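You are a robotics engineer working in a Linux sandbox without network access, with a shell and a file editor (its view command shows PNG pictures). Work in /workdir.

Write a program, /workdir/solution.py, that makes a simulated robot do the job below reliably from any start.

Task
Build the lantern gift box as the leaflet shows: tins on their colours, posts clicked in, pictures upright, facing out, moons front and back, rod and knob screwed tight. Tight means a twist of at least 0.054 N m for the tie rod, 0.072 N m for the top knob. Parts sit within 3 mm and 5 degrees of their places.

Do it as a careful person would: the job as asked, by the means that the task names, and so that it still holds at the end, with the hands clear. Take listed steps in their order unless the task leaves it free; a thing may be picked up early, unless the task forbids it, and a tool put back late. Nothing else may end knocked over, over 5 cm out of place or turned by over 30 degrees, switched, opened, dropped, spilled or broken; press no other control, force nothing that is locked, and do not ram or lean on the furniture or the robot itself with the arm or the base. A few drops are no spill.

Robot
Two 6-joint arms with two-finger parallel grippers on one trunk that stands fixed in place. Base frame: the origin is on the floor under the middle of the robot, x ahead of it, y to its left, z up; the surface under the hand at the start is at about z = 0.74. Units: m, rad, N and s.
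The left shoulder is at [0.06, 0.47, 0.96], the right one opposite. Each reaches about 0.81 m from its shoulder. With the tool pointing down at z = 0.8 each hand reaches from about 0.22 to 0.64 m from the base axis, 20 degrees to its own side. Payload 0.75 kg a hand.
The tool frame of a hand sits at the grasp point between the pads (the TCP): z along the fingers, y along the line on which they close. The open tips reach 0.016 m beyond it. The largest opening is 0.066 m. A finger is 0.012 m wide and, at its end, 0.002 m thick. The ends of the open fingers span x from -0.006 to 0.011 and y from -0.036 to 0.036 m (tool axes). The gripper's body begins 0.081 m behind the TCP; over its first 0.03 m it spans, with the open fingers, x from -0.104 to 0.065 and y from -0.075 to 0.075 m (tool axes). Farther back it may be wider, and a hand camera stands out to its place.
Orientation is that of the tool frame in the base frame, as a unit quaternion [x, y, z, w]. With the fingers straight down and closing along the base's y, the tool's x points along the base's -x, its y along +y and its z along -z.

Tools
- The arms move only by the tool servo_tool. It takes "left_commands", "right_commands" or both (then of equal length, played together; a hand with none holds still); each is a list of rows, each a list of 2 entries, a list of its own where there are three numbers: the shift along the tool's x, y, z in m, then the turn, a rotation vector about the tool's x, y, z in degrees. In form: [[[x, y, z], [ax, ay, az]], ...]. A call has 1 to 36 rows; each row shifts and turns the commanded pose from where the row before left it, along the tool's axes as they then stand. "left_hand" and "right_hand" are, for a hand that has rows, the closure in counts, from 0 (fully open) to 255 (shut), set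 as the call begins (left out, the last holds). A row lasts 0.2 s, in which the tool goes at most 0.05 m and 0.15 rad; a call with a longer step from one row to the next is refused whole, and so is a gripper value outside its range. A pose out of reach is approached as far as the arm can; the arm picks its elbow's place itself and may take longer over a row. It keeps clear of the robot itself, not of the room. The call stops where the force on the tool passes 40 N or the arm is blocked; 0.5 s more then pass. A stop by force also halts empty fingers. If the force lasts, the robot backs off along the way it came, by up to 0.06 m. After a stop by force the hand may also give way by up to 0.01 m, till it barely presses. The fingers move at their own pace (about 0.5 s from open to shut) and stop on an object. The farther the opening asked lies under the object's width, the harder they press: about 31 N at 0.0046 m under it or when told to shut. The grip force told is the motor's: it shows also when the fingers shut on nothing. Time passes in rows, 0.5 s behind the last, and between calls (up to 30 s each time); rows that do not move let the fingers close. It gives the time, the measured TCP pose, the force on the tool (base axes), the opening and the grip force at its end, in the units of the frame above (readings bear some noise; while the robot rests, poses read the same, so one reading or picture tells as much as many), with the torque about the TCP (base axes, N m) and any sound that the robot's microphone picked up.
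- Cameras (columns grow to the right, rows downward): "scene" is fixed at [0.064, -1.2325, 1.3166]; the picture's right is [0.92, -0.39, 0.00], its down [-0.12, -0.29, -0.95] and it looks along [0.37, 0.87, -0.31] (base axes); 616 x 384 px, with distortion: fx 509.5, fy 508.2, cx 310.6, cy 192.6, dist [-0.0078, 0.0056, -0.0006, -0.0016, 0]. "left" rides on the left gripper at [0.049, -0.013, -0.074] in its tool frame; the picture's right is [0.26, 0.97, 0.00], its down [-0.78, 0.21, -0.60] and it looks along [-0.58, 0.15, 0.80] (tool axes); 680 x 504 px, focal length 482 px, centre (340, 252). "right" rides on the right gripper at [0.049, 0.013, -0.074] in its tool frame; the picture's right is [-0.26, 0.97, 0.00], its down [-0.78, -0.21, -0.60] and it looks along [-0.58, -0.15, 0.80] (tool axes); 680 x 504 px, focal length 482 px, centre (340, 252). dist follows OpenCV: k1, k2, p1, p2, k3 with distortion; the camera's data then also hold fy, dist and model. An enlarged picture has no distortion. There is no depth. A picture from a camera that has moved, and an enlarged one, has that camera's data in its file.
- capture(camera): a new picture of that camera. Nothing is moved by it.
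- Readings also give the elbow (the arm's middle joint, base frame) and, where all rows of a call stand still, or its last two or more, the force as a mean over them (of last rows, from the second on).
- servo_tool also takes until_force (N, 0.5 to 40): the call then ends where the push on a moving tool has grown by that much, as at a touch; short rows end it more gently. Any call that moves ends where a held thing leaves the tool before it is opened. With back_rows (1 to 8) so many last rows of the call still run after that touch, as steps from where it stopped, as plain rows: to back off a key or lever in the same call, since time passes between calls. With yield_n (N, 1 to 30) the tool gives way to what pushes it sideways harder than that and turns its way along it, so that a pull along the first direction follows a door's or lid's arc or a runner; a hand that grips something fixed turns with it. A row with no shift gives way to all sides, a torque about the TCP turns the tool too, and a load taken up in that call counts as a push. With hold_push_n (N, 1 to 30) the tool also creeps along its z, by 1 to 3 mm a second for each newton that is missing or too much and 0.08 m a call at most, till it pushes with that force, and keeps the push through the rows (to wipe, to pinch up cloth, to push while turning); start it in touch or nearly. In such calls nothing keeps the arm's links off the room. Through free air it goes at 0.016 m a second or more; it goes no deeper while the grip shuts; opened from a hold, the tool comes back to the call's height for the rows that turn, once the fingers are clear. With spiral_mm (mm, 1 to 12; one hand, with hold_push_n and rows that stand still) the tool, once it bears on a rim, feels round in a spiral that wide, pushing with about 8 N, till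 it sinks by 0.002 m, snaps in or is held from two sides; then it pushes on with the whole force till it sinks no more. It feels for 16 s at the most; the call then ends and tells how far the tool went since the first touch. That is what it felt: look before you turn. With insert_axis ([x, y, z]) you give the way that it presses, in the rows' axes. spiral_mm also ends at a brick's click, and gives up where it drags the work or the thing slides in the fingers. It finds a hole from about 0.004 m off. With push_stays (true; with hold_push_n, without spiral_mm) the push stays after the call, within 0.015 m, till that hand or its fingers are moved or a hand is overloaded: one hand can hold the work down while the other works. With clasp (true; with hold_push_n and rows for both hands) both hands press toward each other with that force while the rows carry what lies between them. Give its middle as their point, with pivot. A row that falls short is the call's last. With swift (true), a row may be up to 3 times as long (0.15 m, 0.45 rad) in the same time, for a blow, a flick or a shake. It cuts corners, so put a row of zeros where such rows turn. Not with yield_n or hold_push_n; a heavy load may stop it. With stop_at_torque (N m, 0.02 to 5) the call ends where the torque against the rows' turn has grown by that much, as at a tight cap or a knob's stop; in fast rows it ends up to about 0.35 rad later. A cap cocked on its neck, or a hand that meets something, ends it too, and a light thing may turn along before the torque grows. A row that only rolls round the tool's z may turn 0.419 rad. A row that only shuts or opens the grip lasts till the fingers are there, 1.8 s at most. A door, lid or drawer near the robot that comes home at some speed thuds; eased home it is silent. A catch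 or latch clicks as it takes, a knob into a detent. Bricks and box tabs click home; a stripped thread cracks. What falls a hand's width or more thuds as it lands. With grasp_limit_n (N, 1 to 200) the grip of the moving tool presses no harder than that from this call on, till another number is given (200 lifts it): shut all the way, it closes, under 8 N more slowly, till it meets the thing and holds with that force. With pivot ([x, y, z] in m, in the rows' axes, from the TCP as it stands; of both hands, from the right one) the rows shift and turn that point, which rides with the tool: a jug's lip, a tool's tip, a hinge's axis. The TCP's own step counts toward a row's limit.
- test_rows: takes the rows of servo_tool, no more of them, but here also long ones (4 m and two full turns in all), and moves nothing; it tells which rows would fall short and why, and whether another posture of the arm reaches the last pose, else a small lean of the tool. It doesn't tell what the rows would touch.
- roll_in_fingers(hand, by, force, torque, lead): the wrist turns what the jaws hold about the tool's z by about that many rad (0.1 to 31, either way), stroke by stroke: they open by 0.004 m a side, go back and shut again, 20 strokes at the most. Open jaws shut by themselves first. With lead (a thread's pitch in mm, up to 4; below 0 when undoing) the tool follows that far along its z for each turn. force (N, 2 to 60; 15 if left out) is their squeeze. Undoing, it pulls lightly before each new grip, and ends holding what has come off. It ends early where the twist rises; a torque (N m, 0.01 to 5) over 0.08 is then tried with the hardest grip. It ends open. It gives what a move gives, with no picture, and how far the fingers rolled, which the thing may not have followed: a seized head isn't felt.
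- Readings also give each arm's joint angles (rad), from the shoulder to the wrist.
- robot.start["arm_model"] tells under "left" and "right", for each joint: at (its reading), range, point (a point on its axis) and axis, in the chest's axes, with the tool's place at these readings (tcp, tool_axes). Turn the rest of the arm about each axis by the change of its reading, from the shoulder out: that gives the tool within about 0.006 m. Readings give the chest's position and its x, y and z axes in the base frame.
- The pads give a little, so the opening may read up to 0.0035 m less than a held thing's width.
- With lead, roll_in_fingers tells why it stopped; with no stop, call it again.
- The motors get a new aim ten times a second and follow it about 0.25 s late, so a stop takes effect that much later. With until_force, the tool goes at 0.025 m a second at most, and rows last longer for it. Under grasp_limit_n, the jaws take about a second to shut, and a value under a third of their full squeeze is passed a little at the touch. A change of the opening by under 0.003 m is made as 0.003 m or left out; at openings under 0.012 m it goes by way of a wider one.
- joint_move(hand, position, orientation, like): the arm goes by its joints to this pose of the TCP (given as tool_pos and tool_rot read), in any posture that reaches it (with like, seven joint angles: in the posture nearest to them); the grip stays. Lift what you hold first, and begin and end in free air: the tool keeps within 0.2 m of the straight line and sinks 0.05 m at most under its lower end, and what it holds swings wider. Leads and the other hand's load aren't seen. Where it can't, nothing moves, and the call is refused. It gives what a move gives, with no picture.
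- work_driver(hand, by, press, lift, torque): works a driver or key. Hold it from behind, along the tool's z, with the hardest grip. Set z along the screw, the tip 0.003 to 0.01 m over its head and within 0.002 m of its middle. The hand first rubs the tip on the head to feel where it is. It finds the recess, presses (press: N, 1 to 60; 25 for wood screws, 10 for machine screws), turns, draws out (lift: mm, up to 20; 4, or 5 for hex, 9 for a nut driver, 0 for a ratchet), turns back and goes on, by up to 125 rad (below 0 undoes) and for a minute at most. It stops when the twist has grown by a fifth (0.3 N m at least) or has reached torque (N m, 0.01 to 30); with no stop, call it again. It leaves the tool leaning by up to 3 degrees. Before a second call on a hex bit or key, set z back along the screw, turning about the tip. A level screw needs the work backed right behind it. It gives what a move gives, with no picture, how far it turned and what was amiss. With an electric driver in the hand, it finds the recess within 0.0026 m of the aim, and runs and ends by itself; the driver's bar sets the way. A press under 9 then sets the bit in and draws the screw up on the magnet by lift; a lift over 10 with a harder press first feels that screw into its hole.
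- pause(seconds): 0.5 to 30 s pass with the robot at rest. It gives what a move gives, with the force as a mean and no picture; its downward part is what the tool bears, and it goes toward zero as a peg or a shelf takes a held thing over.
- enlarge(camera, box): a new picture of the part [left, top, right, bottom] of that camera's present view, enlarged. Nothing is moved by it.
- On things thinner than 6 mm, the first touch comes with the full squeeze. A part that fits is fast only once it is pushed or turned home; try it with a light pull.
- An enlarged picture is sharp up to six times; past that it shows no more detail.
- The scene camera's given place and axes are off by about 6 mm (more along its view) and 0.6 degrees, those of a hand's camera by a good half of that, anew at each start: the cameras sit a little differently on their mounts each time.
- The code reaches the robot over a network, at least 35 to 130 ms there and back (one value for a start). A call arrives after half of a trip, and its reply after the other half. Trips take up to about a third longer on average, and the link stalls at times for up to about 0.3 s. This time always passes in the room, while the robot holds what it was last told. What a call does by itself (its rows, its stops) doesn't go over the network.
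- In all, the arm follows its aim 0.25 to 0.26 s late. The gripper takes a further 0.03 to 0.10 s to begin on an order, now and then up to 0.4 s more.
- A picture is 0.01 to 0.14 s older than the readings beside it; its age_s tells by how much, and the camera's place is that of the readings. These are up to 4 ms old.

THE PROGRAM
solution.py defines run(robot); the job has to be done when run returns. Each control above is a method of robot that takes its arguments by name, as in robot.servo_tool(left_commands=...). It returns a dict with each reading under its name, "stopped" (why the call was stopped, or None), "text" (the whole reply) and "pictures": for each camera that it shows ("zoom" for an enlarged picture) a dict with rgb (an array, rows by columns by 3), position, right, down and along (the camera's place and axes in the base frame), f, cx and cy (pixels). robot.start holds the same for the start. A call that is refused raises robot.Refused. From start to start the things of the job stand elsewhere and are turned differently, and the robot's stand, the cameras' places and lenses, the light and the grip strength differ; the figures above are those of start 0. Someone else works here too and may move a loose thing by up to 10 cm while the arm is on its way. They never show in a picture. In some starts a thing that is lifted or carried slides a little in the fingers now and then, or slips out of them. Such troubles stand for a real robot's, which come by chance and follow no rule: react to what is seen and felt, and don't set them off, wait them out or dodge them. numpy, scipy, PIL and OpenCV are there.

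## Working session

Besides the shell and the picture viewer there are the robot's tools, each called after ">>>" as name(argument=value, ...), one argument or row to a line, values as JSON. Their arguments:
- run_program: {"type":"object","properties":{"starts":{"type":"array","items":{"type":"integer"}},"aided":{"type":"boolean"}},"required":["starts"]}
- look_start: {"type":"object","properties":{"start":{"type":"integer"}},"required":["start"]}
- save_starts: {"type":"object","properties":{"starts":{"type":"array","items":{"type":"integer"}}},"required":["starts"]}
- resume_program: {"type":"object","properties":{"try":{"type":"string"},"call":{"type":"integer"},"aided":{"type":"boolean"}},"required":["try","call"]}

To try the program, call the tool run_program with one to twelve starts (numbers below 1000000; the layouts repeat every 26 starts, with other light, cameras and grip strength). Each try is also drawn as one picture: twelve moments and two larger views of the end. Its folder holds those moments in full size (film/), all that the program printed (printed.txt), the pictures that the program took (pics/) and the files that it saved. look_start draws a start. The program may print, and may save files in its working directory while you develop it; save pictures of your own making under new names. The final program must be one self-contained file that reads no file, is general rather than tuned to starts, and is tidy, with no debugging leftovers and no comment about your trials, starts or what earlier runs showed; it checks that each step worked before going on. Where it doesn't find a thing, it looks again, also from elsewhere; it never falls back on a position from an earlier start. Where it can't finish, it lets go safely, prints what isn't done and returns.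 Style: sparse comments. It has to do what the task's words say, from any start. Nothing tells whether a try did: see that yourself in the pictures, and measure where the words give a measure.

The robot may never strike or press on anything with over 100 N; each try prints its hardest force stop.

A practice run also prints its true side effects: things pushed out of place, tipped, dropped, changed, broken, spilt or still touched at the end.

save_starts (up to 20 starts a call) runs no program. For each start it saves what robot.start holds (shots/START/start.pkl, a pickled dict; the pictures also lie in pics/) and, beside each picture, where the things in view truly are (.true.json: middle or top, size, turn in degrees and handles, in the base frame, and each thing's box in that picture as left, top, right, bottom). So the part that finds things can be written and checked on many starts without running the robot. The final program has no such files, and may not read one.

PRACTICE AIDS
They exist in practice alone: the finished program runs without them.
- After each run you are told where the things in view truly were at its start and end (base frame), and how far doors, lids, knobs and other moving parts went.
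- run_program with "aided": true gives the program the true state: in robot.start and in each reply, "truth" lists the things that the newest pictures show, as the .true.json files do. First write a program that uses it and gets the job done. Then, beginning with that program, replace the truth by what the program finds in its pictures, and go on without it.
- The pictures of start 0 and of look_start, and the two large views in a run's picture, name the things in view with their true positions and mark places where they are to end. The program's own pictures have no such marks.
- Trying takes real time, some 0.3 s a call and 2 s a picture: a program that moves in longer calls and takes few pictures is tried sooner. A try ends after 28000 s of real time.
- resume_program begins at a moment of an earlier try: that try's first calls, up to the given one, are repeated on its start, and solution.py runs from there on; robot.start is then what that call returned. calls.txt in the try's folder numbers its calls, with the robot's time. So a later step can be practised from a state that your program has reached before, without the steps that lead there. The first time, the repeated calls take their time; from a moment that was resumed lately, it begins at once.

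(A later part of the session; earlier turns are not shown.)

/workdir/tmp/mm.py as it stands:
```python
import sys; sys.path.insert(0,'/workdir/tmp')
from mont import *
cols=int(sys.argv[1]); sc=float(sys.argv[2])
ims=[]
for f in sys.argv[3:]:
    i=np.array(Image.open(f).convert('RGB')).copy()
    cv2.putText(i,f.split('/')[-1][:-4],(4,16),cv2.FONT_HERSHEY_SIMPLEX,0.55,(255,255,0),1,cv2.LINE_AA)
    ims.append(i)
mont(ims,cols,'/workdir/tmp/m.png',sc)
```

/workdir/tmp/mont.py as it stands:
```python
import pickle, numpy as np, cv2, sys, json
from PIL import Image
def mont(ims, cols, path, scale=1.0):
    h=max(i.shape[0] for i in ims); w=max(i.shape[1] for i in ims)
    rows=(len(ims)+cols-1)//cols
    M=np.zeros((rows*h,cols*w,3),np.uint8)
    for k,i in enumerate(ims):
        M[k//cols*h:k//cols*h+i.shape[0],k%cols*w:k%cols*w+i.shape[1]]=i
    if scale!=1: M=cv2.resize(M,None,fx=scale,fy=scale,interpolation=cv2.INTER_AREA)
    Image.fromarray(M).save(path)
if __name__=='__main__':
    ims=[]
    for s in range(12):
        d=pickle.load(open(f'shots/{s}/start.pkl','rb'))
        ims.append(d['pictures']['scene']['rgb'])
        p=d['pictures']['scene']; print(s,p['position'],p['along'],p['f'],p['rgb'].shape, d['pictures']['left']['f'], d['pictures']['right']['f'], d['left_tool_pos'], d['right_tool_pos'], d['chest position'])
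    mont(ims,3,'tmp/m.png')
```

>>> run_program(
  starts=[211,212,213,214,215,216,217,218,219,220,221,222],
  aided=false,
)

```text
start 211: the program ran to its end; ended at 1766 s after 923 calls; force stops 0; side effects: none; picture: runs/079_start211/film.png
truly, at the start (base frame, m): lantern base middle [0.481, -0.016, 0.76], turned 88.0 degrees; tea tin middle [0.452, 0.211, 0.799], turned -90.0 degrees; tea tin middle [0.453, 0.347, 0.799], turned -90.0 degrees; tea tin middle [0.452, 0.143, 0.799], turned -90.0 degrees; tea tin middle [0.452, 0.279, 0.799], turned -90.0 degrees; moon panel middle [0.608, 0.312, 0.815], turned -90.0 degrees; blossom panel middle [0.607, 0.176, 0.815], turned -90.0 degrees; moon panel middle [0.67, 0.312, 0.815], turned -90.0 degrees; blossom panel middle [0.67, 0.176, 0.815], turned -90.0 degrees; large roof middle [0.63, -0.24, 0.775], turned -89.0 degrees; small roof middle [0.459, -0.202, 0.766], turned -89.0 degrees; corner post middle [0.527, 0.297, 0.825], turned -90.0 degrees; corner post middle [0.527, 0.245, 0.825], turned -90.0 degrees; corner post middle [0.527, 0.193, 0.825], turned -90.0 degrees; corner post middle [0.527, 0.141, 0.825], turned -90.0 degrees; tie rod middle [0.528, 0.349, 0.852], turned -90.0 degrees
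truly, at the end (base frame, m): lantern base middle [0.288, 0.002, 0.76], turned 89.0 degrees; moon panel middle [0.222, 0.003, 0.836], turned -92.0 degrees; blossom panel middle [0.289, 0.069, 0.836], turned 179.0 degrees; large roof middle [0.288, 0.002, 0.92], turned -1.0 degrees; small roof middle [0.287, 0.003, 0.958], turned -1.0 degrees; corner post middle [0.22, -0.063, 0.83], turned 89.0 degrees; corner post middle [0.223, 0.069, 0.83], turned -91.0 degrees; corner post middle [0.355, 0.067, 0.83], turned -91.0 degrees; top knob middle [0.288, 0.002, 0.994], turned 32.0 degrees; lantern parts stand middle [0.556, 0.246, 0.753], turned -89.0 degrees; roof board middle [0.566, -0.245, 0.747], turned -88.0 degrees

start 212: the program ran to its end; ended at 1770 s after 910 calls; force stops 0; side effects: none; picture: runs/079_start212/film.png
truly, at the start (base frame, m): lantern base middle [0.49, -0.005, 0.76], turned -169.0 degrees; tea tin middle [0.445, 0.22, 0.799], turned -87.0 degrees; tea tin middle [0.438, 0.355, 0.799], turned -87.0 degrees; tea tin middle [0.449, 0.152, 0.799], turned -87.0 degrees; tea tin middle [0.442, 0.287, 0.799], turned -87.0 degrees; moon panel middle [0.594, 0.33, 0.815], turned -87.0 degrees; blossom panel middle [0.602, 0.195, 0.815], turned -87.0 degrees; moon panel middle [0.657, 0.334, 0.815], turned -87.0 degrees; blossom panel middle [0.665, 0.198, 0.815], turned -87.0 degrees; large roof middle [0.632, -0.247, 0.775], turned -91.0 degrees; small roof middle [0.444, -0.188, 0.766], turned -79.0 degrees; corner post middle [0.515, 0.31, 0.825], turned -87.0 degrees; corner post middle [0.518, 0.258, 0.825], turned -87.0 degrees; corner post middle [0.521, 0.206, 0.825], turned -87.0 degrees; corner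 post middle [0.524, 0.154, 0.825], turned -87.0 degrees; tie rod middle [0.512, 0.362, 0.852], turned -87.0 degrees
truly, at the end (base frame, m): lantern base middle [0.282, 0.001, 0.76], turned 176.0 degrees; moon panel middle [0.278, -0.065, 0.836], turned -4.0 degrees; moon panel middle [0.287, 0.067, 0.836], turned 176.0 degrees; blossom panel middle [0.216, 0.006, 0.836], turned -94.0 degrees; large roof middle [0.281, 0.001, 0.92], turned -4.0 degrees; small roof middle [0.282, 0.001, 0.958], turned -4.0 degrees; corner post middle [0.211, -0.06, 0.83], turned 86.0 degrees; corner post middle [0.343, -0.069, 0.83], turned -94.0 degrees; corner post middle [0.221, 0.072, 0.83], turned -95.0 degrees; corner post middle [0.353, 0.062, 0.83], turned -94.0 degrees; top knob middle [0.282, 0.002, 0.994], turned 42.0 degrees; lantern parts stand middle [0.542, 0.257, 0.753], turned -80.0 degrees

start 213: the program ran to its end; ended at 1837 s after 974 calls; force stops 0; side effects: none; picture: runs/079_start213/film.png
truly, at the start (base frame, m): lantern base middle [0.53, 0.004, 0.76], turned -87.0 degrees; tea tin middle [0.443, 0.215, 0.799], turned -89.0 degrees; tea tin middle [0.441, 0.351, 0.799], turned -89.0 degrees; tea tin middle [0.444, 0.147, 0.799], turned -89.0 degrees; tea tin middle [0.442, 0.283, 0.799], turned -89.0 degrees; moon panel middle [0.596, 0.319, 0.815], turned -89.0 degrees; blossom panel middle [0.599, 0.183, 0.815], turned -89.0 degrees; moon panel middle [0.659, 0.32, 0.815], turned -89.0 degrees; blossom panel middle [0.661, 0.184, 0.815], turned -89.0 degrees; large roof middle [0.629, -0.247, 0.775], turned -89.0 degrees; small roof middle [0.446, -0.189, 0.766], turned 146.0 degrees; corner post middle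 [0.517, 0.302, 0.825], turned -89.0 degrees; corner post middle [0.518, 0.25, 0.825], turned -89.0 degrees; corner post middle [0.518, 0.198, 0.825], turned -89.0 degrees; corner post middle [0.519, 0.146, 0.825], turned -89.0 degrees; tie rod middle [0.516, 0.354, 0.852], turned -89.0 degrees
truly, at the end (base frame, m): lantern base middle [0.278, 0.003, 0.76], turned -92.0 degrees; blossom panel middle [0.276, -0.062, 0.836], turned -2.0 degrees; moon panel middle [0.212, 0.006, 0.836], turned -92.0 degrees; blossom panel middle [0.28, 0.07, 0.836], turned 178.0 degrees; large roof middle [0.278, 0.003, 0.92], turned -2.0 degrees; small roof middle [0.278, 0.003, 0.958], turned 177.0 degrees; corner post middle [0.21, -0.06, 0.83], turned 88.0 degrees; corner post middle [0.342, -0.065, 0.83], turned 88.0 degrees; corner post middle [0.215, 0.072, 0.83], turned -92.0 degrees; corner post middle [0.347, 0.067, 0.83], turned -92.0 degrees; top knob middle [0.278, 0.004, 0.994], turned 93.0 degrees; lantern parts stand middle [0.538, 0.247, 0.753], turned -82.0 degrees

start 214: the program ran to its end; ended at 1741 s after 904 calls; force stops 0; side effects: none; picture: runs/079_start214/film.png
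truly, at the start (base frame, m): lantern base middle [0.529, -0.109, 0.76], turned -172.0 degrees; tea tin middle [0.462, 0.116, 0.799], turned -87.0 degrees; tea tin middle [0.456, 0.251, 0.799], turned -87.0 degrees; tea tin middle [0.465, 0.048, 0.799], turned -87.0 degrees; tea tin middle [0.459, 0.184, 0.799], turned -87.0 degrees; moon panel middle [0.612, 0.225, 0.815], turned -87.0 degrees; blossom panel middle [0.618, 0.089, 0.815], turned -87.0 degrees; moon panel middle [0.675, 0.228, 0.815], turned -87.0 degrees; blossom panel middle [0.681, 0.092, 0.815], turned -87.0 degrees; large roof middle [0.64, -0.345, 0.775], turned -90.0 degrees; small roof middle [0.438, -0.314, 0.766], turned 117.0 degrees; corner post middle [0.533, 0.205, 0.825], turned -87.0 degrees; corner post middle [0.535, 0.153, 0.825], turned -87.0 degrees; corner post middle [0.538, 0.101, 0.825], turned -87.0 degrees; corner post middle [0.54, 0.049, 0.825], turned -87.0 degrees; tie rod middle [0.53, 0.257, 0.852], turned -87.0 degrees
truly, at the end (base frame, m): lantern base middle [0.274, 0.001, 0.76], turned -179.0 degrees; moon panel middle [0.273, 0.067, 0.836], turned -179.0 degrees; blossom panel middle [0.208, 0.0, 0.836], turned -89.0 degrees; large roof middle [0.273, 0.001, 0.92], turned 1.0 degrees; small roof middle [0.273, 0.001, 0.958], turned -179.0 degrees; corner post middle [0.209, -0.066, 0.83], turned 92.0 degrees; corner post middle [0.207, 0.066, 0.83], turned -180.0 degrees; corner post middle [0.338, 0.069, 0.83], turned 180.0 degrees; top knob middle [0.274, 0.001, 0.994], turned 32.0 degrees; orange t-shirt middle [0.47, 0.618, 0.776], its own corners (two of the hem, then the upper outer ends) [[0.475, 0.539, 0.745], [0.467, 0.611, 0.745], [0.569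, 0.668, 0.745], [0.394, 0.563, 0.745]], the middle of its top edge [0.493, 0.702, 0.749], 20% lying open; garment tub middle [0.48, 0.615, 0.782], turned 0.0 degrees; roof board middle [0.575, -0.345, 0.747], turned -90.0 degrees

start 215: the program ran to its end; ended at 1874 s after 963 calls; force stops 0; side effects: none; picture: runs/079_start215/film.png
truly, at the start (base frame, m): lantern base middle [0.556, -0.121, 0.76], turned -3.0 degrees; tea tin middle [0.451, 0.116, 0.799], turned -87.0 degrees; tea tin middle [0.444, 0.252, 0.799], turned -87.0 degrees; tea tin middle [0.454, 0.048, 0.799], turned -87.0 degrees; tea tin middle [0.447, 0.184, 0.799], turned -87.0 degrees; moon panel middle [0.601, 0.225, 0.815], turned -87.0 degrees; blossom panel middle [0.607, 0.089, 0.815], turned -87.0 degrees; moon panel middle [0.663, 0.228, 0.815], turned -87.0 degrees; blossom panel middle [0.67, 0.092, 0.815], turned -87.0 degrees; large roof middle [0.624, -0.365, 0.775], turned -84.0 degrees; small roof middle [0.451, -0.34, 0.766], turned -84.0 degrees; corner post middle [0.521, 0.205, 0.825], turned -87.0 degrees; corner post middle [0.524, 0.153, 0.825], turned -87.0 degrees; corner post middle [0.526, 0.101, 0.825], turned -87.0 degrees; corner post middle [0.529, 0.049, 0.825], turned -87.0 degrees; tie rod middle [0.519, 0.257, 0.852], turned -87.0 degrees
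truly, at the end (base frame, m): lantern base middle [0.282, -0.004, 0.76], turned -2.0 degrees; moon panel middle [0.281, -0.07, 0.836], turned -2.0 degrees; moon panel middle [0.284, 0.062, 0.836], turned 178.0 degrees; large roof middle [0.282, -0.005, 0.92], turned -2.0 degrees; small roof middle [0.281, -0.005, 0.958], turned -2.0 degrees; corner post middle [0.214, -0.068, 0.83], turned 88.0 degrees; corner post middle [0.346, -0.072, 0.83], turned -92.0 degrees; corner post middle [0.218, 0.064, 0.83], turned -92.0 degrees; corner post middle [0.35, 0.06, 0.83], turned -92.0 degrees; top knob middle [0.282, -0.004, 0.994], turned 168.0 degrees; orange t-shirt middle [0.471, 0.618, 0.776], its own corners (two of the hem, then the upper outer ends) [[0.475, 0.539, 0.745], [0.467, 0.611, 0.745], [0.569, 0.667, 0.745], [0.394, 0.563, 0.745]], the middle of its top edge [0.493, 0.702, 0.749], 20% lying open; roof board middle [0.559, -0.372, 0.747], turned -84.0 degrees; garment tub middle [0.48, 0.615, 0.782], turned 0.0 degrees

start 216: the program ran to its end; ended at 1787 s after 921 calls; force stops 0; side effects: none; picture: runs/079_start216/film.png
truly, at the start (base frame, m): lantern base middle [0.543, -0.003, 0.76], turned -96.0 degrees; tea tin middle [0.449, 0.223, 0.799], turned -92.0 degrees; tea tin middle [0.454, 0.359, 0.799], turned -92.0 degrees; tea tin middle [0.446, 0.155, 0.799], turned -92.0 degrees; tea tin middle [0.451, 0.291, 0.799], turned -92.0 degrees; moon panel middle [0.607, 0.319, 0.815], turned -92.0 degrees; blossom panel middle [0.602, 0.183, 0.815], turned -92.0 degrees; moon panel middle [0.67, 0.316, 0.815], turned -92.0 degrees; blossom panel middle [0.665, 0.181, 0.815], turned -92.0 degrees; large roof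 middle [0.62, -0.26, 0.775], turned -100.0 degrees; small roof middle [0.46, -0.19, 0.766], turned -100.0 degrees; corner post middle [0.527, 0.306, 0.825], turned -92.0 degrees; corner post middle [0.525, 0.254, 0.825], turned -92.0 degrees; corner post middle [0.523, 0.202, 0.825], turned -92.0 degrees; corner post middle [0.521, 0.15, 0.825], turned -92.0 degrees; tie rod middle [0.529, 0.358, 0.852], turned -92.0 degrees
truly, at the end (base frame, m): lantern base middle [0.277, 0.006, 0.76], turned -88.0 degrees; blossom panel middle [0.279, -0.06, 0.836], turned 2.0 degrees; blossom panel middle [0.275, 0.072, 0.836], turned -178.0 degrees; large roof middle [0.276, 0.005, 0.92], turned 2.0 degrees; small roof middle [0.276, 0.005, 0.958], turned -88.0 degrees; corner post middle [0.213, -0.062, 0.83], turned 92.0 degrees; corner post middle [0.345, -0.058, 0.83], turned -87.0 degrees; corner post middle [0.34, 0.074, 0.83], turned -88.0 degrees; top knob middle [0.277, 0.006, 0.994], turned 91.0 degrees; roof board middle [0.556, -0.249, 0.747], turned -100.0 degrees; lantern parts stand middle [0.555, 0.257, 0.753], turned -91.0 degrees

start 217: the program ran to its end; ended at 1732 s after 918 calls; force stops 0; side effects: none; picture: runs/079_start217/film.png
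truly, at the start (base frame, m): lantern base middle [0.516, -0.008, 0.76], turned -91.0 degrees; tea tin middle [0.442, 0.211, 0.799], turned -92.0 degrees; tea tin middle [0.445, 0.347, 0.799], turned -92.0 degrees; tea tin middle [0.44, 0.143, 0.799], turned -92.0 degrees; tea tin middle [0.443, 0.279, 0.799], turned -92.0 degrees; moon panel middle [0.599, 0.308, 0.815], turned -92.0 degrees; blossom panel middle [0.596, 0.172, 0.815], turned -92.0 degrees; moon panel middle [0.662, 0.307, 0.815], turned -92.0 degrees; blossom panel middle [0.658, 0.171, 0.815], turned -92.0 degrees; large roof middle [0.637, -0.246, 0.775], turned -91.0 degrees; small roof middle [0.422, -0.196, 0.766], turned -167.0 degrees; corner post middle [0.519, 0.295, 0.825], turned -92.0 degrees; corner post middle [0.517, 0.243, 0.825], turned -92.0 degrees; corner post middle [0.516, 0.191, 0.825], turned -92.0 degrees; corner post middle [0.515, 0.139, 0.825], turned -92.0 degrees; tie rod middle [0.52, 0.347, 0.852], turned -92.0 degrees
truly, at the end (base frame, m): lantern base middle [0.283, 0.0, 0.76], turned -91.0 degrees; moon panel middle [0.217, 0.001, 0.836], turned -91.0 degrees; blossom panel middle [0.284, 0.066, 0.836], turned 179.0 degrees; large roof middle [0.283, 0.0, 0.92], turned 0.0 degrees; small roof middle [0.283, 0.0, 0.958], turned -90.0 degrees; corner post middle [0.216, -0.066, 0.83], turned 89.0 degrees; corner post middle [0.218, 0.066, 0.83], turned -91.0 degrees; corner post middle [0.35, 0.065, 0.83], turned -91.0 degrees; top knob middle [0.283, 0.0, 0.994], turned 36.0 degrees; lantern parts stand middle [0.539, 0.237, 0.753], turned -83.0 degrees

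start 218: the program ran to its end; ended at 1989 s after 1000 calls; force stops 0; side effects: none; picture: runs/079_start218/film.png
truly, at the start (base frame, m): lantern base middle [0.533, 0.0, 0.76], turned 88.0 degrees; tea tin middle [0.455, 0.226, 0.799], turned -90.0 degrees; tea tin middle [0.455, 0.362, 0.799], turned -90.0 degrees; tea tin middle [0.455, 0.158, 0.799], turned -90.0 degrees; tea tin middle [0.455, 0.294, 0.799], turned -90.0 degrees; moon panel middle [0.61, 0.328, 0.815], turned -90.0 degrees; blossom panel middle [0.61, 0.192, 0.815], turned -90.0 degrees; moon panel middle [0.673, 0.328, 0.815], turned -90.0 degrees; blossom panel middle [0.673, 0.192, 0.815], turned -90.0 degrees; large roof middle [0.64, -0.245, 0.775], turned -90.0 degrees; small roof middle [0.428, -0.168, 0.766], turned 96.0 degrees; corner post middle [0.53, 0.312, 0.825], turned -90.0 degrees; corner post middle [0.53, 0.26, 0.825], turned -90.0 degrees; corner post middle [0.53, 0.208, 0.825], turned -90.0 degrees; corner post middle [0.53, 0.156, 0.825], turned -90.0 degrees; tie rod middle [0.53, 0.364, 0.852], turned -90.0 degrees
truly, at the end (base frame, m): lantern base middle [0.278, 0.004, 0.76], turned 90.0 degrees; blossom panel middle [0.278, -0.061, 0.836], turned 0.0 degrees; blossom panel middle [0.279, 0.07, 0.836], turned 180.0 degrees; large roof middle [0.277, 0.005, 0.92], turned 0.0 degrees; small roof middle [0.277, 0.005, 0.958], turned 180.0 degrees; corner post middle [0.211, -0.061, 0.83], turned 90.0 degrees; corner post middle [0.343, -0.062, 0.83], turned 90.0 degrees; corner post middle [0.344, 0.07, 0.83], turned -90.0 degrees; top knob middle [0.278, 0.004, 0.994], turned -110.0 degrees; lantern parts stand middle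 [0.558, 0.263, 0.753], turned -89.0 degrees

start 219: the program ran to its end; ended at 1919 s after 966 calls; force stops 0; side effects: none; picture: runs/079_start219/film.png
truly, at the start (base frame, m): lantern base middle [0.616, -0.118, 0.76], turned 177.0 degrees; tea tin middle [0.455, 0.126, 0.799], turned -90.0 degrees; tea tin middle [0.455, 0.262, 0.799], turned -90.0 degrees; tea tin middle [0.455, 0.058, 0.799], turned -90.0 degrees; tea tin middle [0.455, 0.194, 0.799], turned -90.0 degrees; moon panel middle [0.61, 0.228, 0.815], turned -90.0 degrees; blossom panel middle [0.61, 0.092, 0.815], turned -90.0 degrees; moon panel middle [0.673, 0.228, 0.815], turned -90.0 degrees; blossom panel middle [0.673, 0.092, 0.815], turned -90.0 degrees; large roof middle [0.625, -0.343, 0.775], turned -89.0 degrees; small roof middle [0.44, -0.27, 0.766], turned 84.0 degrees; corner post middle [0.53, 0.212, 0.825], turned -90.0 degrees; corner post middle [0.53, 0.16, 0.825], turned -90.0 degrees; corner post middle [0.53, 0.108, 0.825], turned -90.0 degrees; corner post middle [0.53, 0.056, 0.825], turned -90.0 degrees; tie rod middle [0.53, 0.264, 0.852], turned -90.0 degrees
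truly, at the end (base frame, m): lantern base middle [0.278, 0.003, 0.76], turned -180.0 degrees; moon panel middle [0.278, -0.063, 0.836], turned 0.0 degrees; moon panel middle [0.278, 0.069, 0.836], turned -180.0 degrees; large roof middle [0.279, 0.003, 0.92], turned 0.0 degrees; small roof middle [0.279, 0.003, 0.958], turned -180.0 degrees; corner post middle [0.212, -0.063, 0.83], turned 90.0 degrees; corner post middle [0.344, -0.063, 0.83], turned -90.0 degrees; corner post middle [0.344, 0.069, 0.83], turned 180.0 degrees; top knob middle [0.278, 0.003, 0.994], turned -10.0 degrees; orange t-shirt middle [0.471, 0.618, 0.776], its own corners (two of the hem, then the upper outer ends) [[0.475, 0.539, 0.745], [0.467, 0.611, 0.745], [0.569, 0.667, 0.745], [0.394, 0.563, 0.745]], the middle of its top edge [0.493, 0.702, 0.749], 20% lying open; roof board middle [0.56, -0.344, 0.747], turned -89.0 degrees; garment tub middle [0.48, 0.615, 0.782], turned 0.0 degrees

start 220: the program ran to its end; ended at 1750 s after 936 calls; force stops 0; side effects: none; picture: runs/079_start220/film.png
truly, at the start (base frame, m): lantern base middle [0.492, -0.101, 0.76], turned -102.0 degrees; tea tin middle [0.468, 0.124, 0.799], turned -88.0 degrees; tea tin middle [0.462, 0.259, 0.799], turned -88.0 degrees; tea tin middle [0.471, 0.056, 0.799], turned -88.0 degrees; tea tin middle [0.465, 0.191, 0.799], turned -88.0 degrees; moon panel middle [0.619, 0.232, 0.815], turned -88.0 degrees; blossom panel middle [0.625, 0.096, 0.815], turned -88.0 degrees; moon panel middle [0.681, 0.235, 0.815], turned -88.0 degrees; blossom panel middle [0.687, 0.099, 0.815], turned -88.0 degrees; large roof middle [0.593, -0.395, 0.775], turned 89.0 degrees; small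 roof middle [0.425, -0.298, 0.766], turned 99.0 degrees; corner post middle [0.539, 0.213, 0.825], turned -88.0 degrees; corner post middle [0.542, 0.161, 0.825], turned -88.0 degrees; corner post middle [0.544, 0.109, 0.825], turned -88.0 degrees; corner post middle [0.546, 0.057, 0.825], turned -88.0 degrees; tie rod middle [0.537, 0.265, 0.852], turned -88.0 degrees
truly, at the end (base frame, m): lantern base middle [0.276, -0.001, 0.76], turned -89.0 degrees; blossom panel middle [0.277, -0.066, 0.836], turned 1.0 degrees; moon panel middle [0.21, -0.001, 0.836], turned -89.0 degrees; blossom panel middle [0.275, 0.065, 0.836], turned -179.0 degrees; large roof middle [0.275, 0.0, 0.92], turned -179.0 degrees; small roof middle [0.276, 0.0, 0.958], turned -179.0 degrees; corner post middle [0.21, -0.067, 0.83], turned 91.0 degrees; corner post middle [0.342, -0.066, 0.83], turned -89.0 degrees; corner post middle [0.209, 0.065, 0.83], turned -179.0 degrees; corner post middle [0.341, 0.066, 0.83], turned -180.0 degrees; top knob middle [0.276, -0.001, 0.994], turned -67.0 degrees; orange t-shirt middle [0.471, 0.618, 0.776], its own corners (two of the hem, then the upper outer ends) [[0.475, 0.539, 0.745], [0.467, 0.611, 0.745], [0.569, 0.667, 0.745], [0.394, 0.563, 0.745]], the middle of its top edge [0.493, 0.702, 0.749], 20% lying open; garment tub middle [0.48, 0.615, 0.782], turned 0.0 degrees; roof board middle [0.558, -0.364, 0.747], turned -91.0 degrees

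start 221: the program ran to its end; ended at 2023 s after 1033 calls; force stops 0; side effects: none; picture: runs/079_start221/film.png
truly, at the start (base frame, m): lantern base middle [0.492, -0.108, 0.76], turned 11.0 degrees; tea tin middle [0.468, 0.118, 0.799], turned -84.0 degrees; tea tin middle [0.454, 0.253, 0.799], turned -84.0 degrees; tea tin middle [0.474, 0.05, 0.799], turned -84.0 degrees; tea tin middle [0.461, 0.185, 0.799], turned -84.0 degrees; moon panel middle [0.612, 0.234, 0.815], turned -84.0 degrees; blossom panel middle [0.625, 0.099, 0.815], turned -84.0 degrees; moon panel middle [0.674, 0.24, 0.815], turned -84.0 degrees; blossom panel middle [0.688, 0.105, 0.815], turned -84.0 degrees; large roof middle [0.625, -0.344, 0.775], turned -90.0 degrees; small roof middle [0.426, -0.327, 0.766], turned 176.0 degrees; corner post middle [0.534, 0.211, 0.825], turned -84.0 degrees; corner post middle [0.539, 0.159, 0.825], turned -84.0 degrees; corner post middle [0.544, 0.107, 0.825], turned -84.0 degrees; corner post middle [0.549, 0.055, 0.825], turned -84.0 degrees; tie rod middle [0.529, 0.262, 0.852], turned -84.0 degrees
truly, at the end (base frame, m): lantern base middle [0.288, -0.001, 0.76], turned 0.0 degrees; moon panel middle [0.287, -0.067, 0.836], turned 0.0 degrees; moon panel middle [0.288, 0.064, 0.836], turned 180.0 degrees; large roof middle [0.287, -0.002, 0.92], turned 0.0 degrees; small roof middle [0.287, -0.001, 0.958], turned -90.0 degrees; corner post middle [0.221, -0.067, 0.83], turned 90.0 degrees; corner post middle [0.353, -0.068, 0.83], turned -90.0 degrees; corner post middle [0.354, 0.064, 0.83], turned -91.0 degrees; top knob middle [0.288, -0.001, 0.994], turned -180.0 degrees; orange t-shirt middle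 [0.471, 0.618, 0.776], its own corners (two of the hem, then the upper outer ends) [[0.475, 0.539, 0.745], [0.467, 0.611, 0.745], [0.569, 0.667, 0.745], [0.394, 0.563, 0.745]], the middle of its top edge [0.493, 0.702, 0.749], 20% lying open; roof board middle [0.56, -0.345, 0.747], turned -90.0 degrees; garment tub middle [0.48, 0.615, 0.782], turned 0.0 degrees

start 222: the program ran to its end; ended at 1712 s after 878 calls; force stops 0; side effects: none; picture: runs/079_start222/film.png
truly, at the start (base frame, m): lantern base middle [0.5, -0.122, 0.76], turned 83.0 degrees; tea tin middle [0.47, 0.128, 0.799], turned -94.0 degrees; tea tin middle [0.479, 0.264, 0.799], turned -94.0 degrees; tea tin middle [0.465, 0.06, 0.799], turned -94.0 degrees; tea tin middle [0.474, 0.196, 0.799], turned -94.0 degrees; moon panel middle [0.631, 0.219, 0.815], turned -94.0 degrees; blossom panel middle [0.622, 0.083, 0.815], turned -94.0 degrees; moon panel middle [0.694, 0.215, 0.815], turned -94.0 degrees; blossom panel middle [0.685, 0.079, 0.815], turned -94.0 degrees; large roof middle [0.623, -0.366, 0.775], turned -95.0 degrees; small roof middle [0.457, -0.31, 0.766], turned -95.0 degrees; corner post middle [0.551, 0.209, 0.825], turned -94.0 degrees; corner post middle [0.547, 0.157, 0.825], turned -94.0 degrees; corner post middle [0.543, 0.105, 0.825], turned -94.0 degrees; corner post middle [0.54, 0.053, 0.825], turned -94.0 degrees; tie rod middle [0.554, 0.26, 0.852], turned -94.0 degrees
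truly, at the end (base frame, m): lantern base middle [0.286, 0.0, 0.76], turned 87.0 degrees; blossom panel middle [0.282, -0.066, 0.836], turned -3.0 degrees; blossom panel middle [0.288, 0.066, 0.836], turned 178.0 degrees; large roof middle [0.286, 0.0, 0.92], turned -3.0 degrees; small roof middle [0.286, 0.0, 0.958], turned -3.0 degrees; corner post middle [0.217, -0.063, 0.83], turned 87.0 degrees; corner post middle [0.349, -0.069, 0.83], turned 177.0 degrees; corner post middle [0.355, 0.063, 0.83], turned 177.0 degrees; top knob middle [0.286, 0.0, 0.994], turned 66.0 degrees; roof board middle [0.557, -0.361, 0.747], turned -95.0 degrees; garment tub middle [0.48, 0.615, 0.782], turned 0.0 degrees
```

```bash
cd /workdir; for s in $(seq 211 222); do echo "== $s: $(wc -c < runs/079_start$s/printed.txt) bytes printed"; head -c 400 runs/079_start$s/printed.txt; done; python tmp/mm.py 4 0.62 runs/079_start*/film/11*; cat tmp/tincheck.py | head -60; cmp solution.py tmp/final_a.py && echo same
```

```text
== 211: 0 bytes printed
== 212: 0 bytes printed
== 213: 0 bytes printed
== 214: 0 bytes printed
== 215: 0 bytes printed
== 216: 0 bytes printed
== 217: 0 bytes printed
== 218: 0 bytes printed
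== 219: 0 bytes printed
== 220: 0 bytes printed
== 221: 0 bytes printed
== 222: 0 bytes printed
import sys,glob,json,cv2,numpy as np,os
run=sys.argv[1]; tiles=[]
def ortho(f,z,n=150,half=0.12):
    c=json.load(open(f[:-4]+'.json')); im=cv2.imread(f)
    g=np.linspace(half,-half,n); X,Y=np.meshgrid(0.28+g,g,indexing='ij')
    P=np.stack([X,Y,np.full_like(X,z)],-1)-c['position']
    d=P@c['along']; u=c['cx']+c['f']*(P@c['right'])/d; v=c['cy']+c['f']*(P@c['down'])/d
    inside=((u>0)&(u<680)&(v>0)&(v<504)&(d>0))
    return cv2.remap(im,u.astype('f4'),v.astype('f4'),cv2.INTER_LINEAR),inside[35:-35,35:-35].mean(),c
def frac(im):
    h=cv2.cvtColor(im[25:-25,25:-25],cv2.COLOR_BGR2HSV).astype(int); H,S,V=h[...,0]*2,h[...,1],h[...,2]
    m=lambda a,t:((abs((H-a+180)%360-180)<t)&(S>90)&(V>35)).mean()
    return m(0,12),m(27,10),m(130,22),m(275,25)
for d in sorted(glob.glob(f'runs/{run}_start*')):
    fs=sorted([f for f in glob.glob(d+'/pics/*.png') if 'scene' not in f],key=lambda f:int(os.path.basename(f).split('_')[0]))
    A=[];B=[]
    for f in fs[:150]:
        im,ins,c=ortho(f,0.778)
        if ins<.99: continue
        r,o,g,p=frac(im)
        if r>.25 and max(o,p)<.02: A.append((r-c['along'][2]+20*min(o,p),im))
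        im,ins,c=ortho(f,0.835); r,o,g,p=frac(im)
        if min(o,g,p)>.02: B.append((-c['along'][2],im))
    t=np.vstack([max(L,key=lambda a:a[0])[1] if L else np.zeros((150,150,3),'u1') for L in (A,B)])
    t=cv2.resize(cv2.convertScaleAbs(t,alpha=1.5),None,fx=1.5,fy=1.5); cv2.putText(t,d[-3:],(4,16),0,.6,(0,255,255),2); tiles.append(t)
while len(tiles)%6: tiles.append(tiles[0]*0)
cv2.imwrite('tmp/m.png',np.vstack([np.hstack(tiles[i:i+6]) for i in range(0,len(tiles),6)]))
same
```

View /workdir/tmp/m.png

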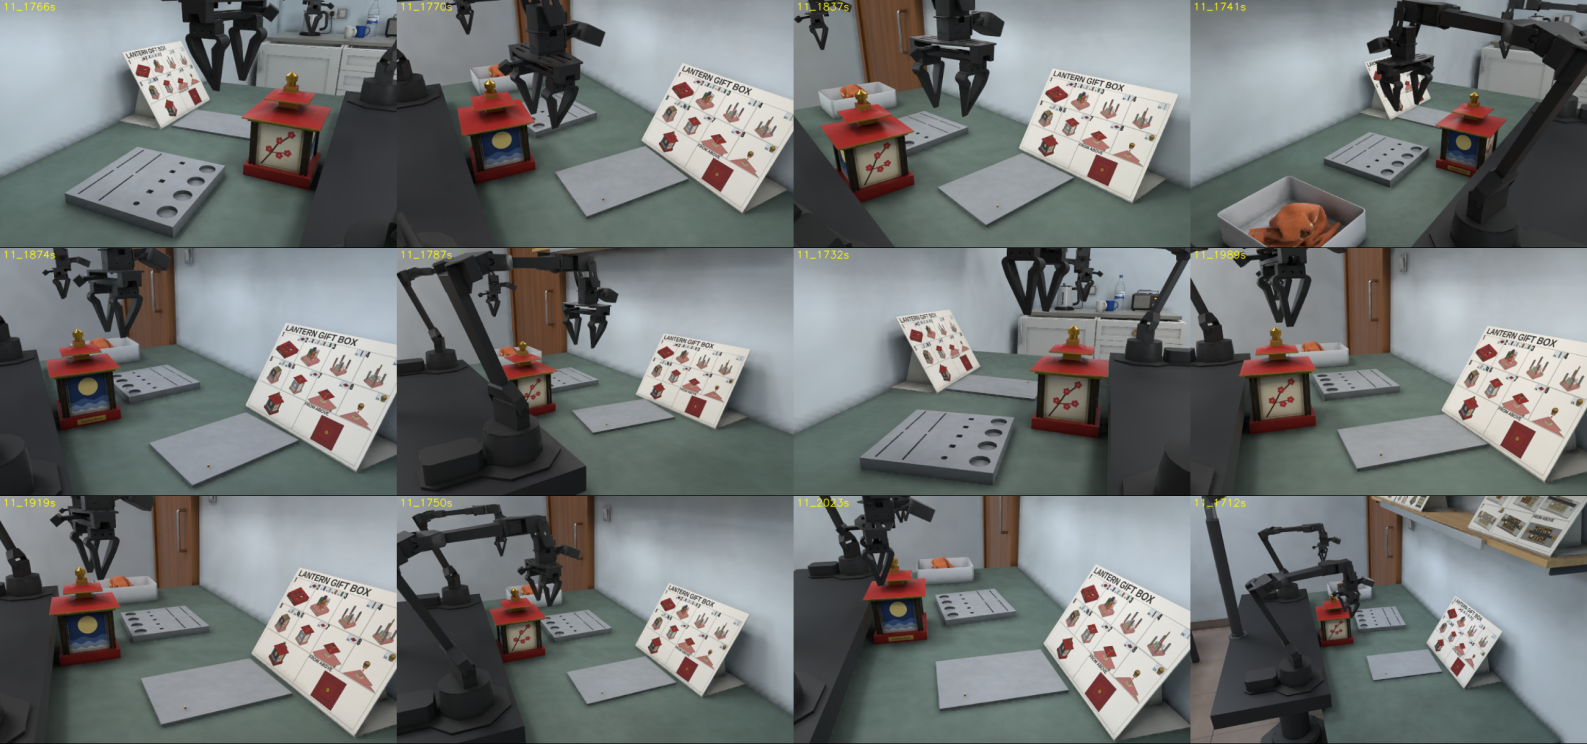

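```bash
cd /workdir; timeout 300 python tmp/tincheck.py 079; head -5 runs/079_start221/calls.txt | cut -c1-200; for s in $(seq 211 222); do echo "$s $(grep -ci -E 'crack' runs/079_start$s/calls.txt) $(grep -ci -E 'thud' runs/079_start$s/calls.txt) $(grep -ci -E 'left the|slip' runs/079_start$s/calls.txt)"; done; ls runs/079_start221
```

```text
1 2.9 s servo_tool
2 7.3 s servo_tool
3 7.4 s capture
4 12.3 s servo_tool
5 12.4 s capture
211 0 0 0
212 0 0 0
213 0 0 0
214 0 0 0
215 0 0 0
216 0 0 0
217 0 0 0
218 0 0 0
219 0 0 0
220 0 0 0
221 0 0 0
222 0 0 0
calls.txt
film
film.png
pics
printed.txt
solution.py
```

View /workdir/tmp/m.png

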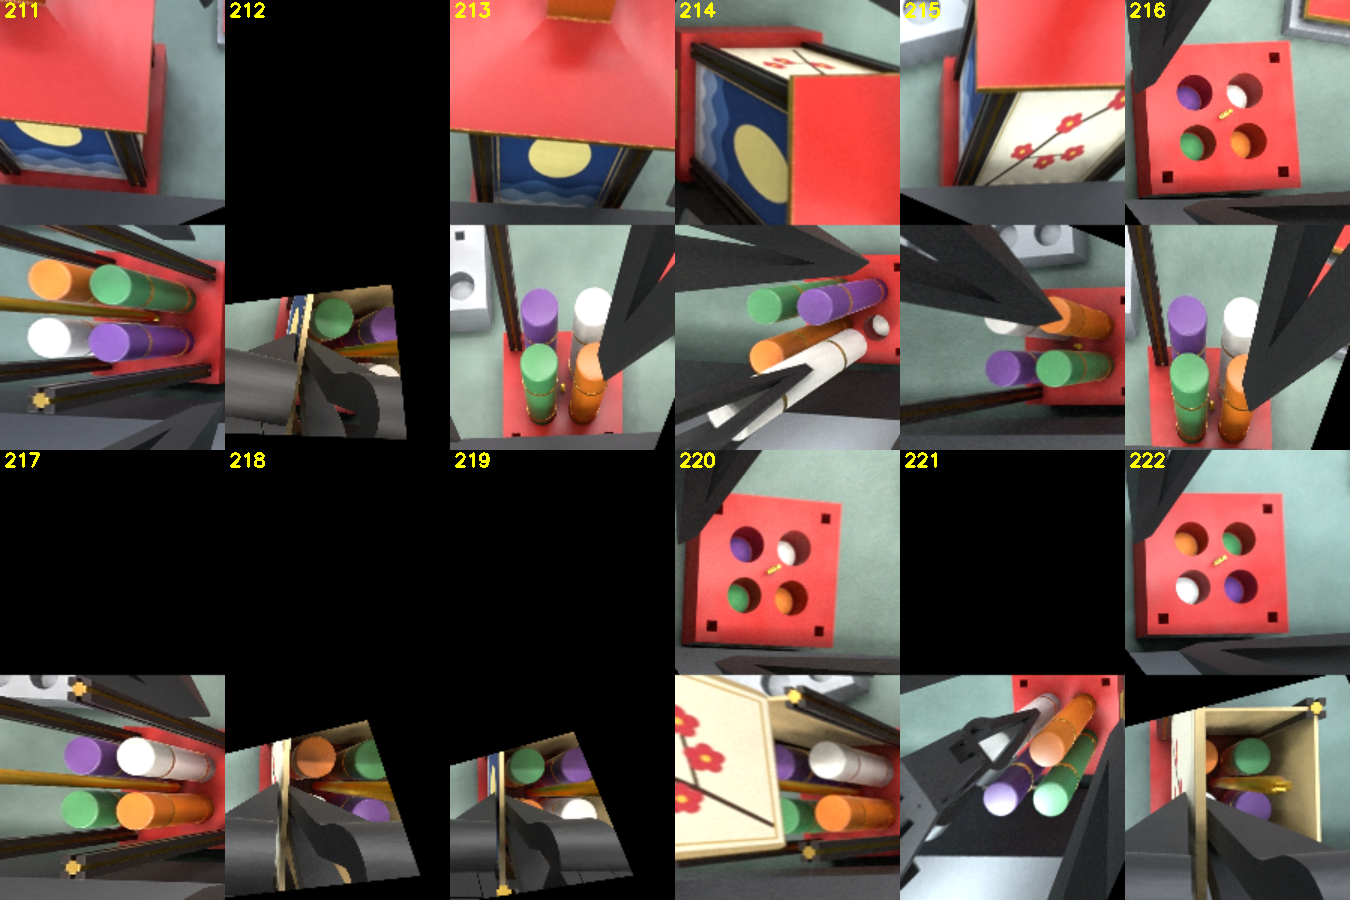

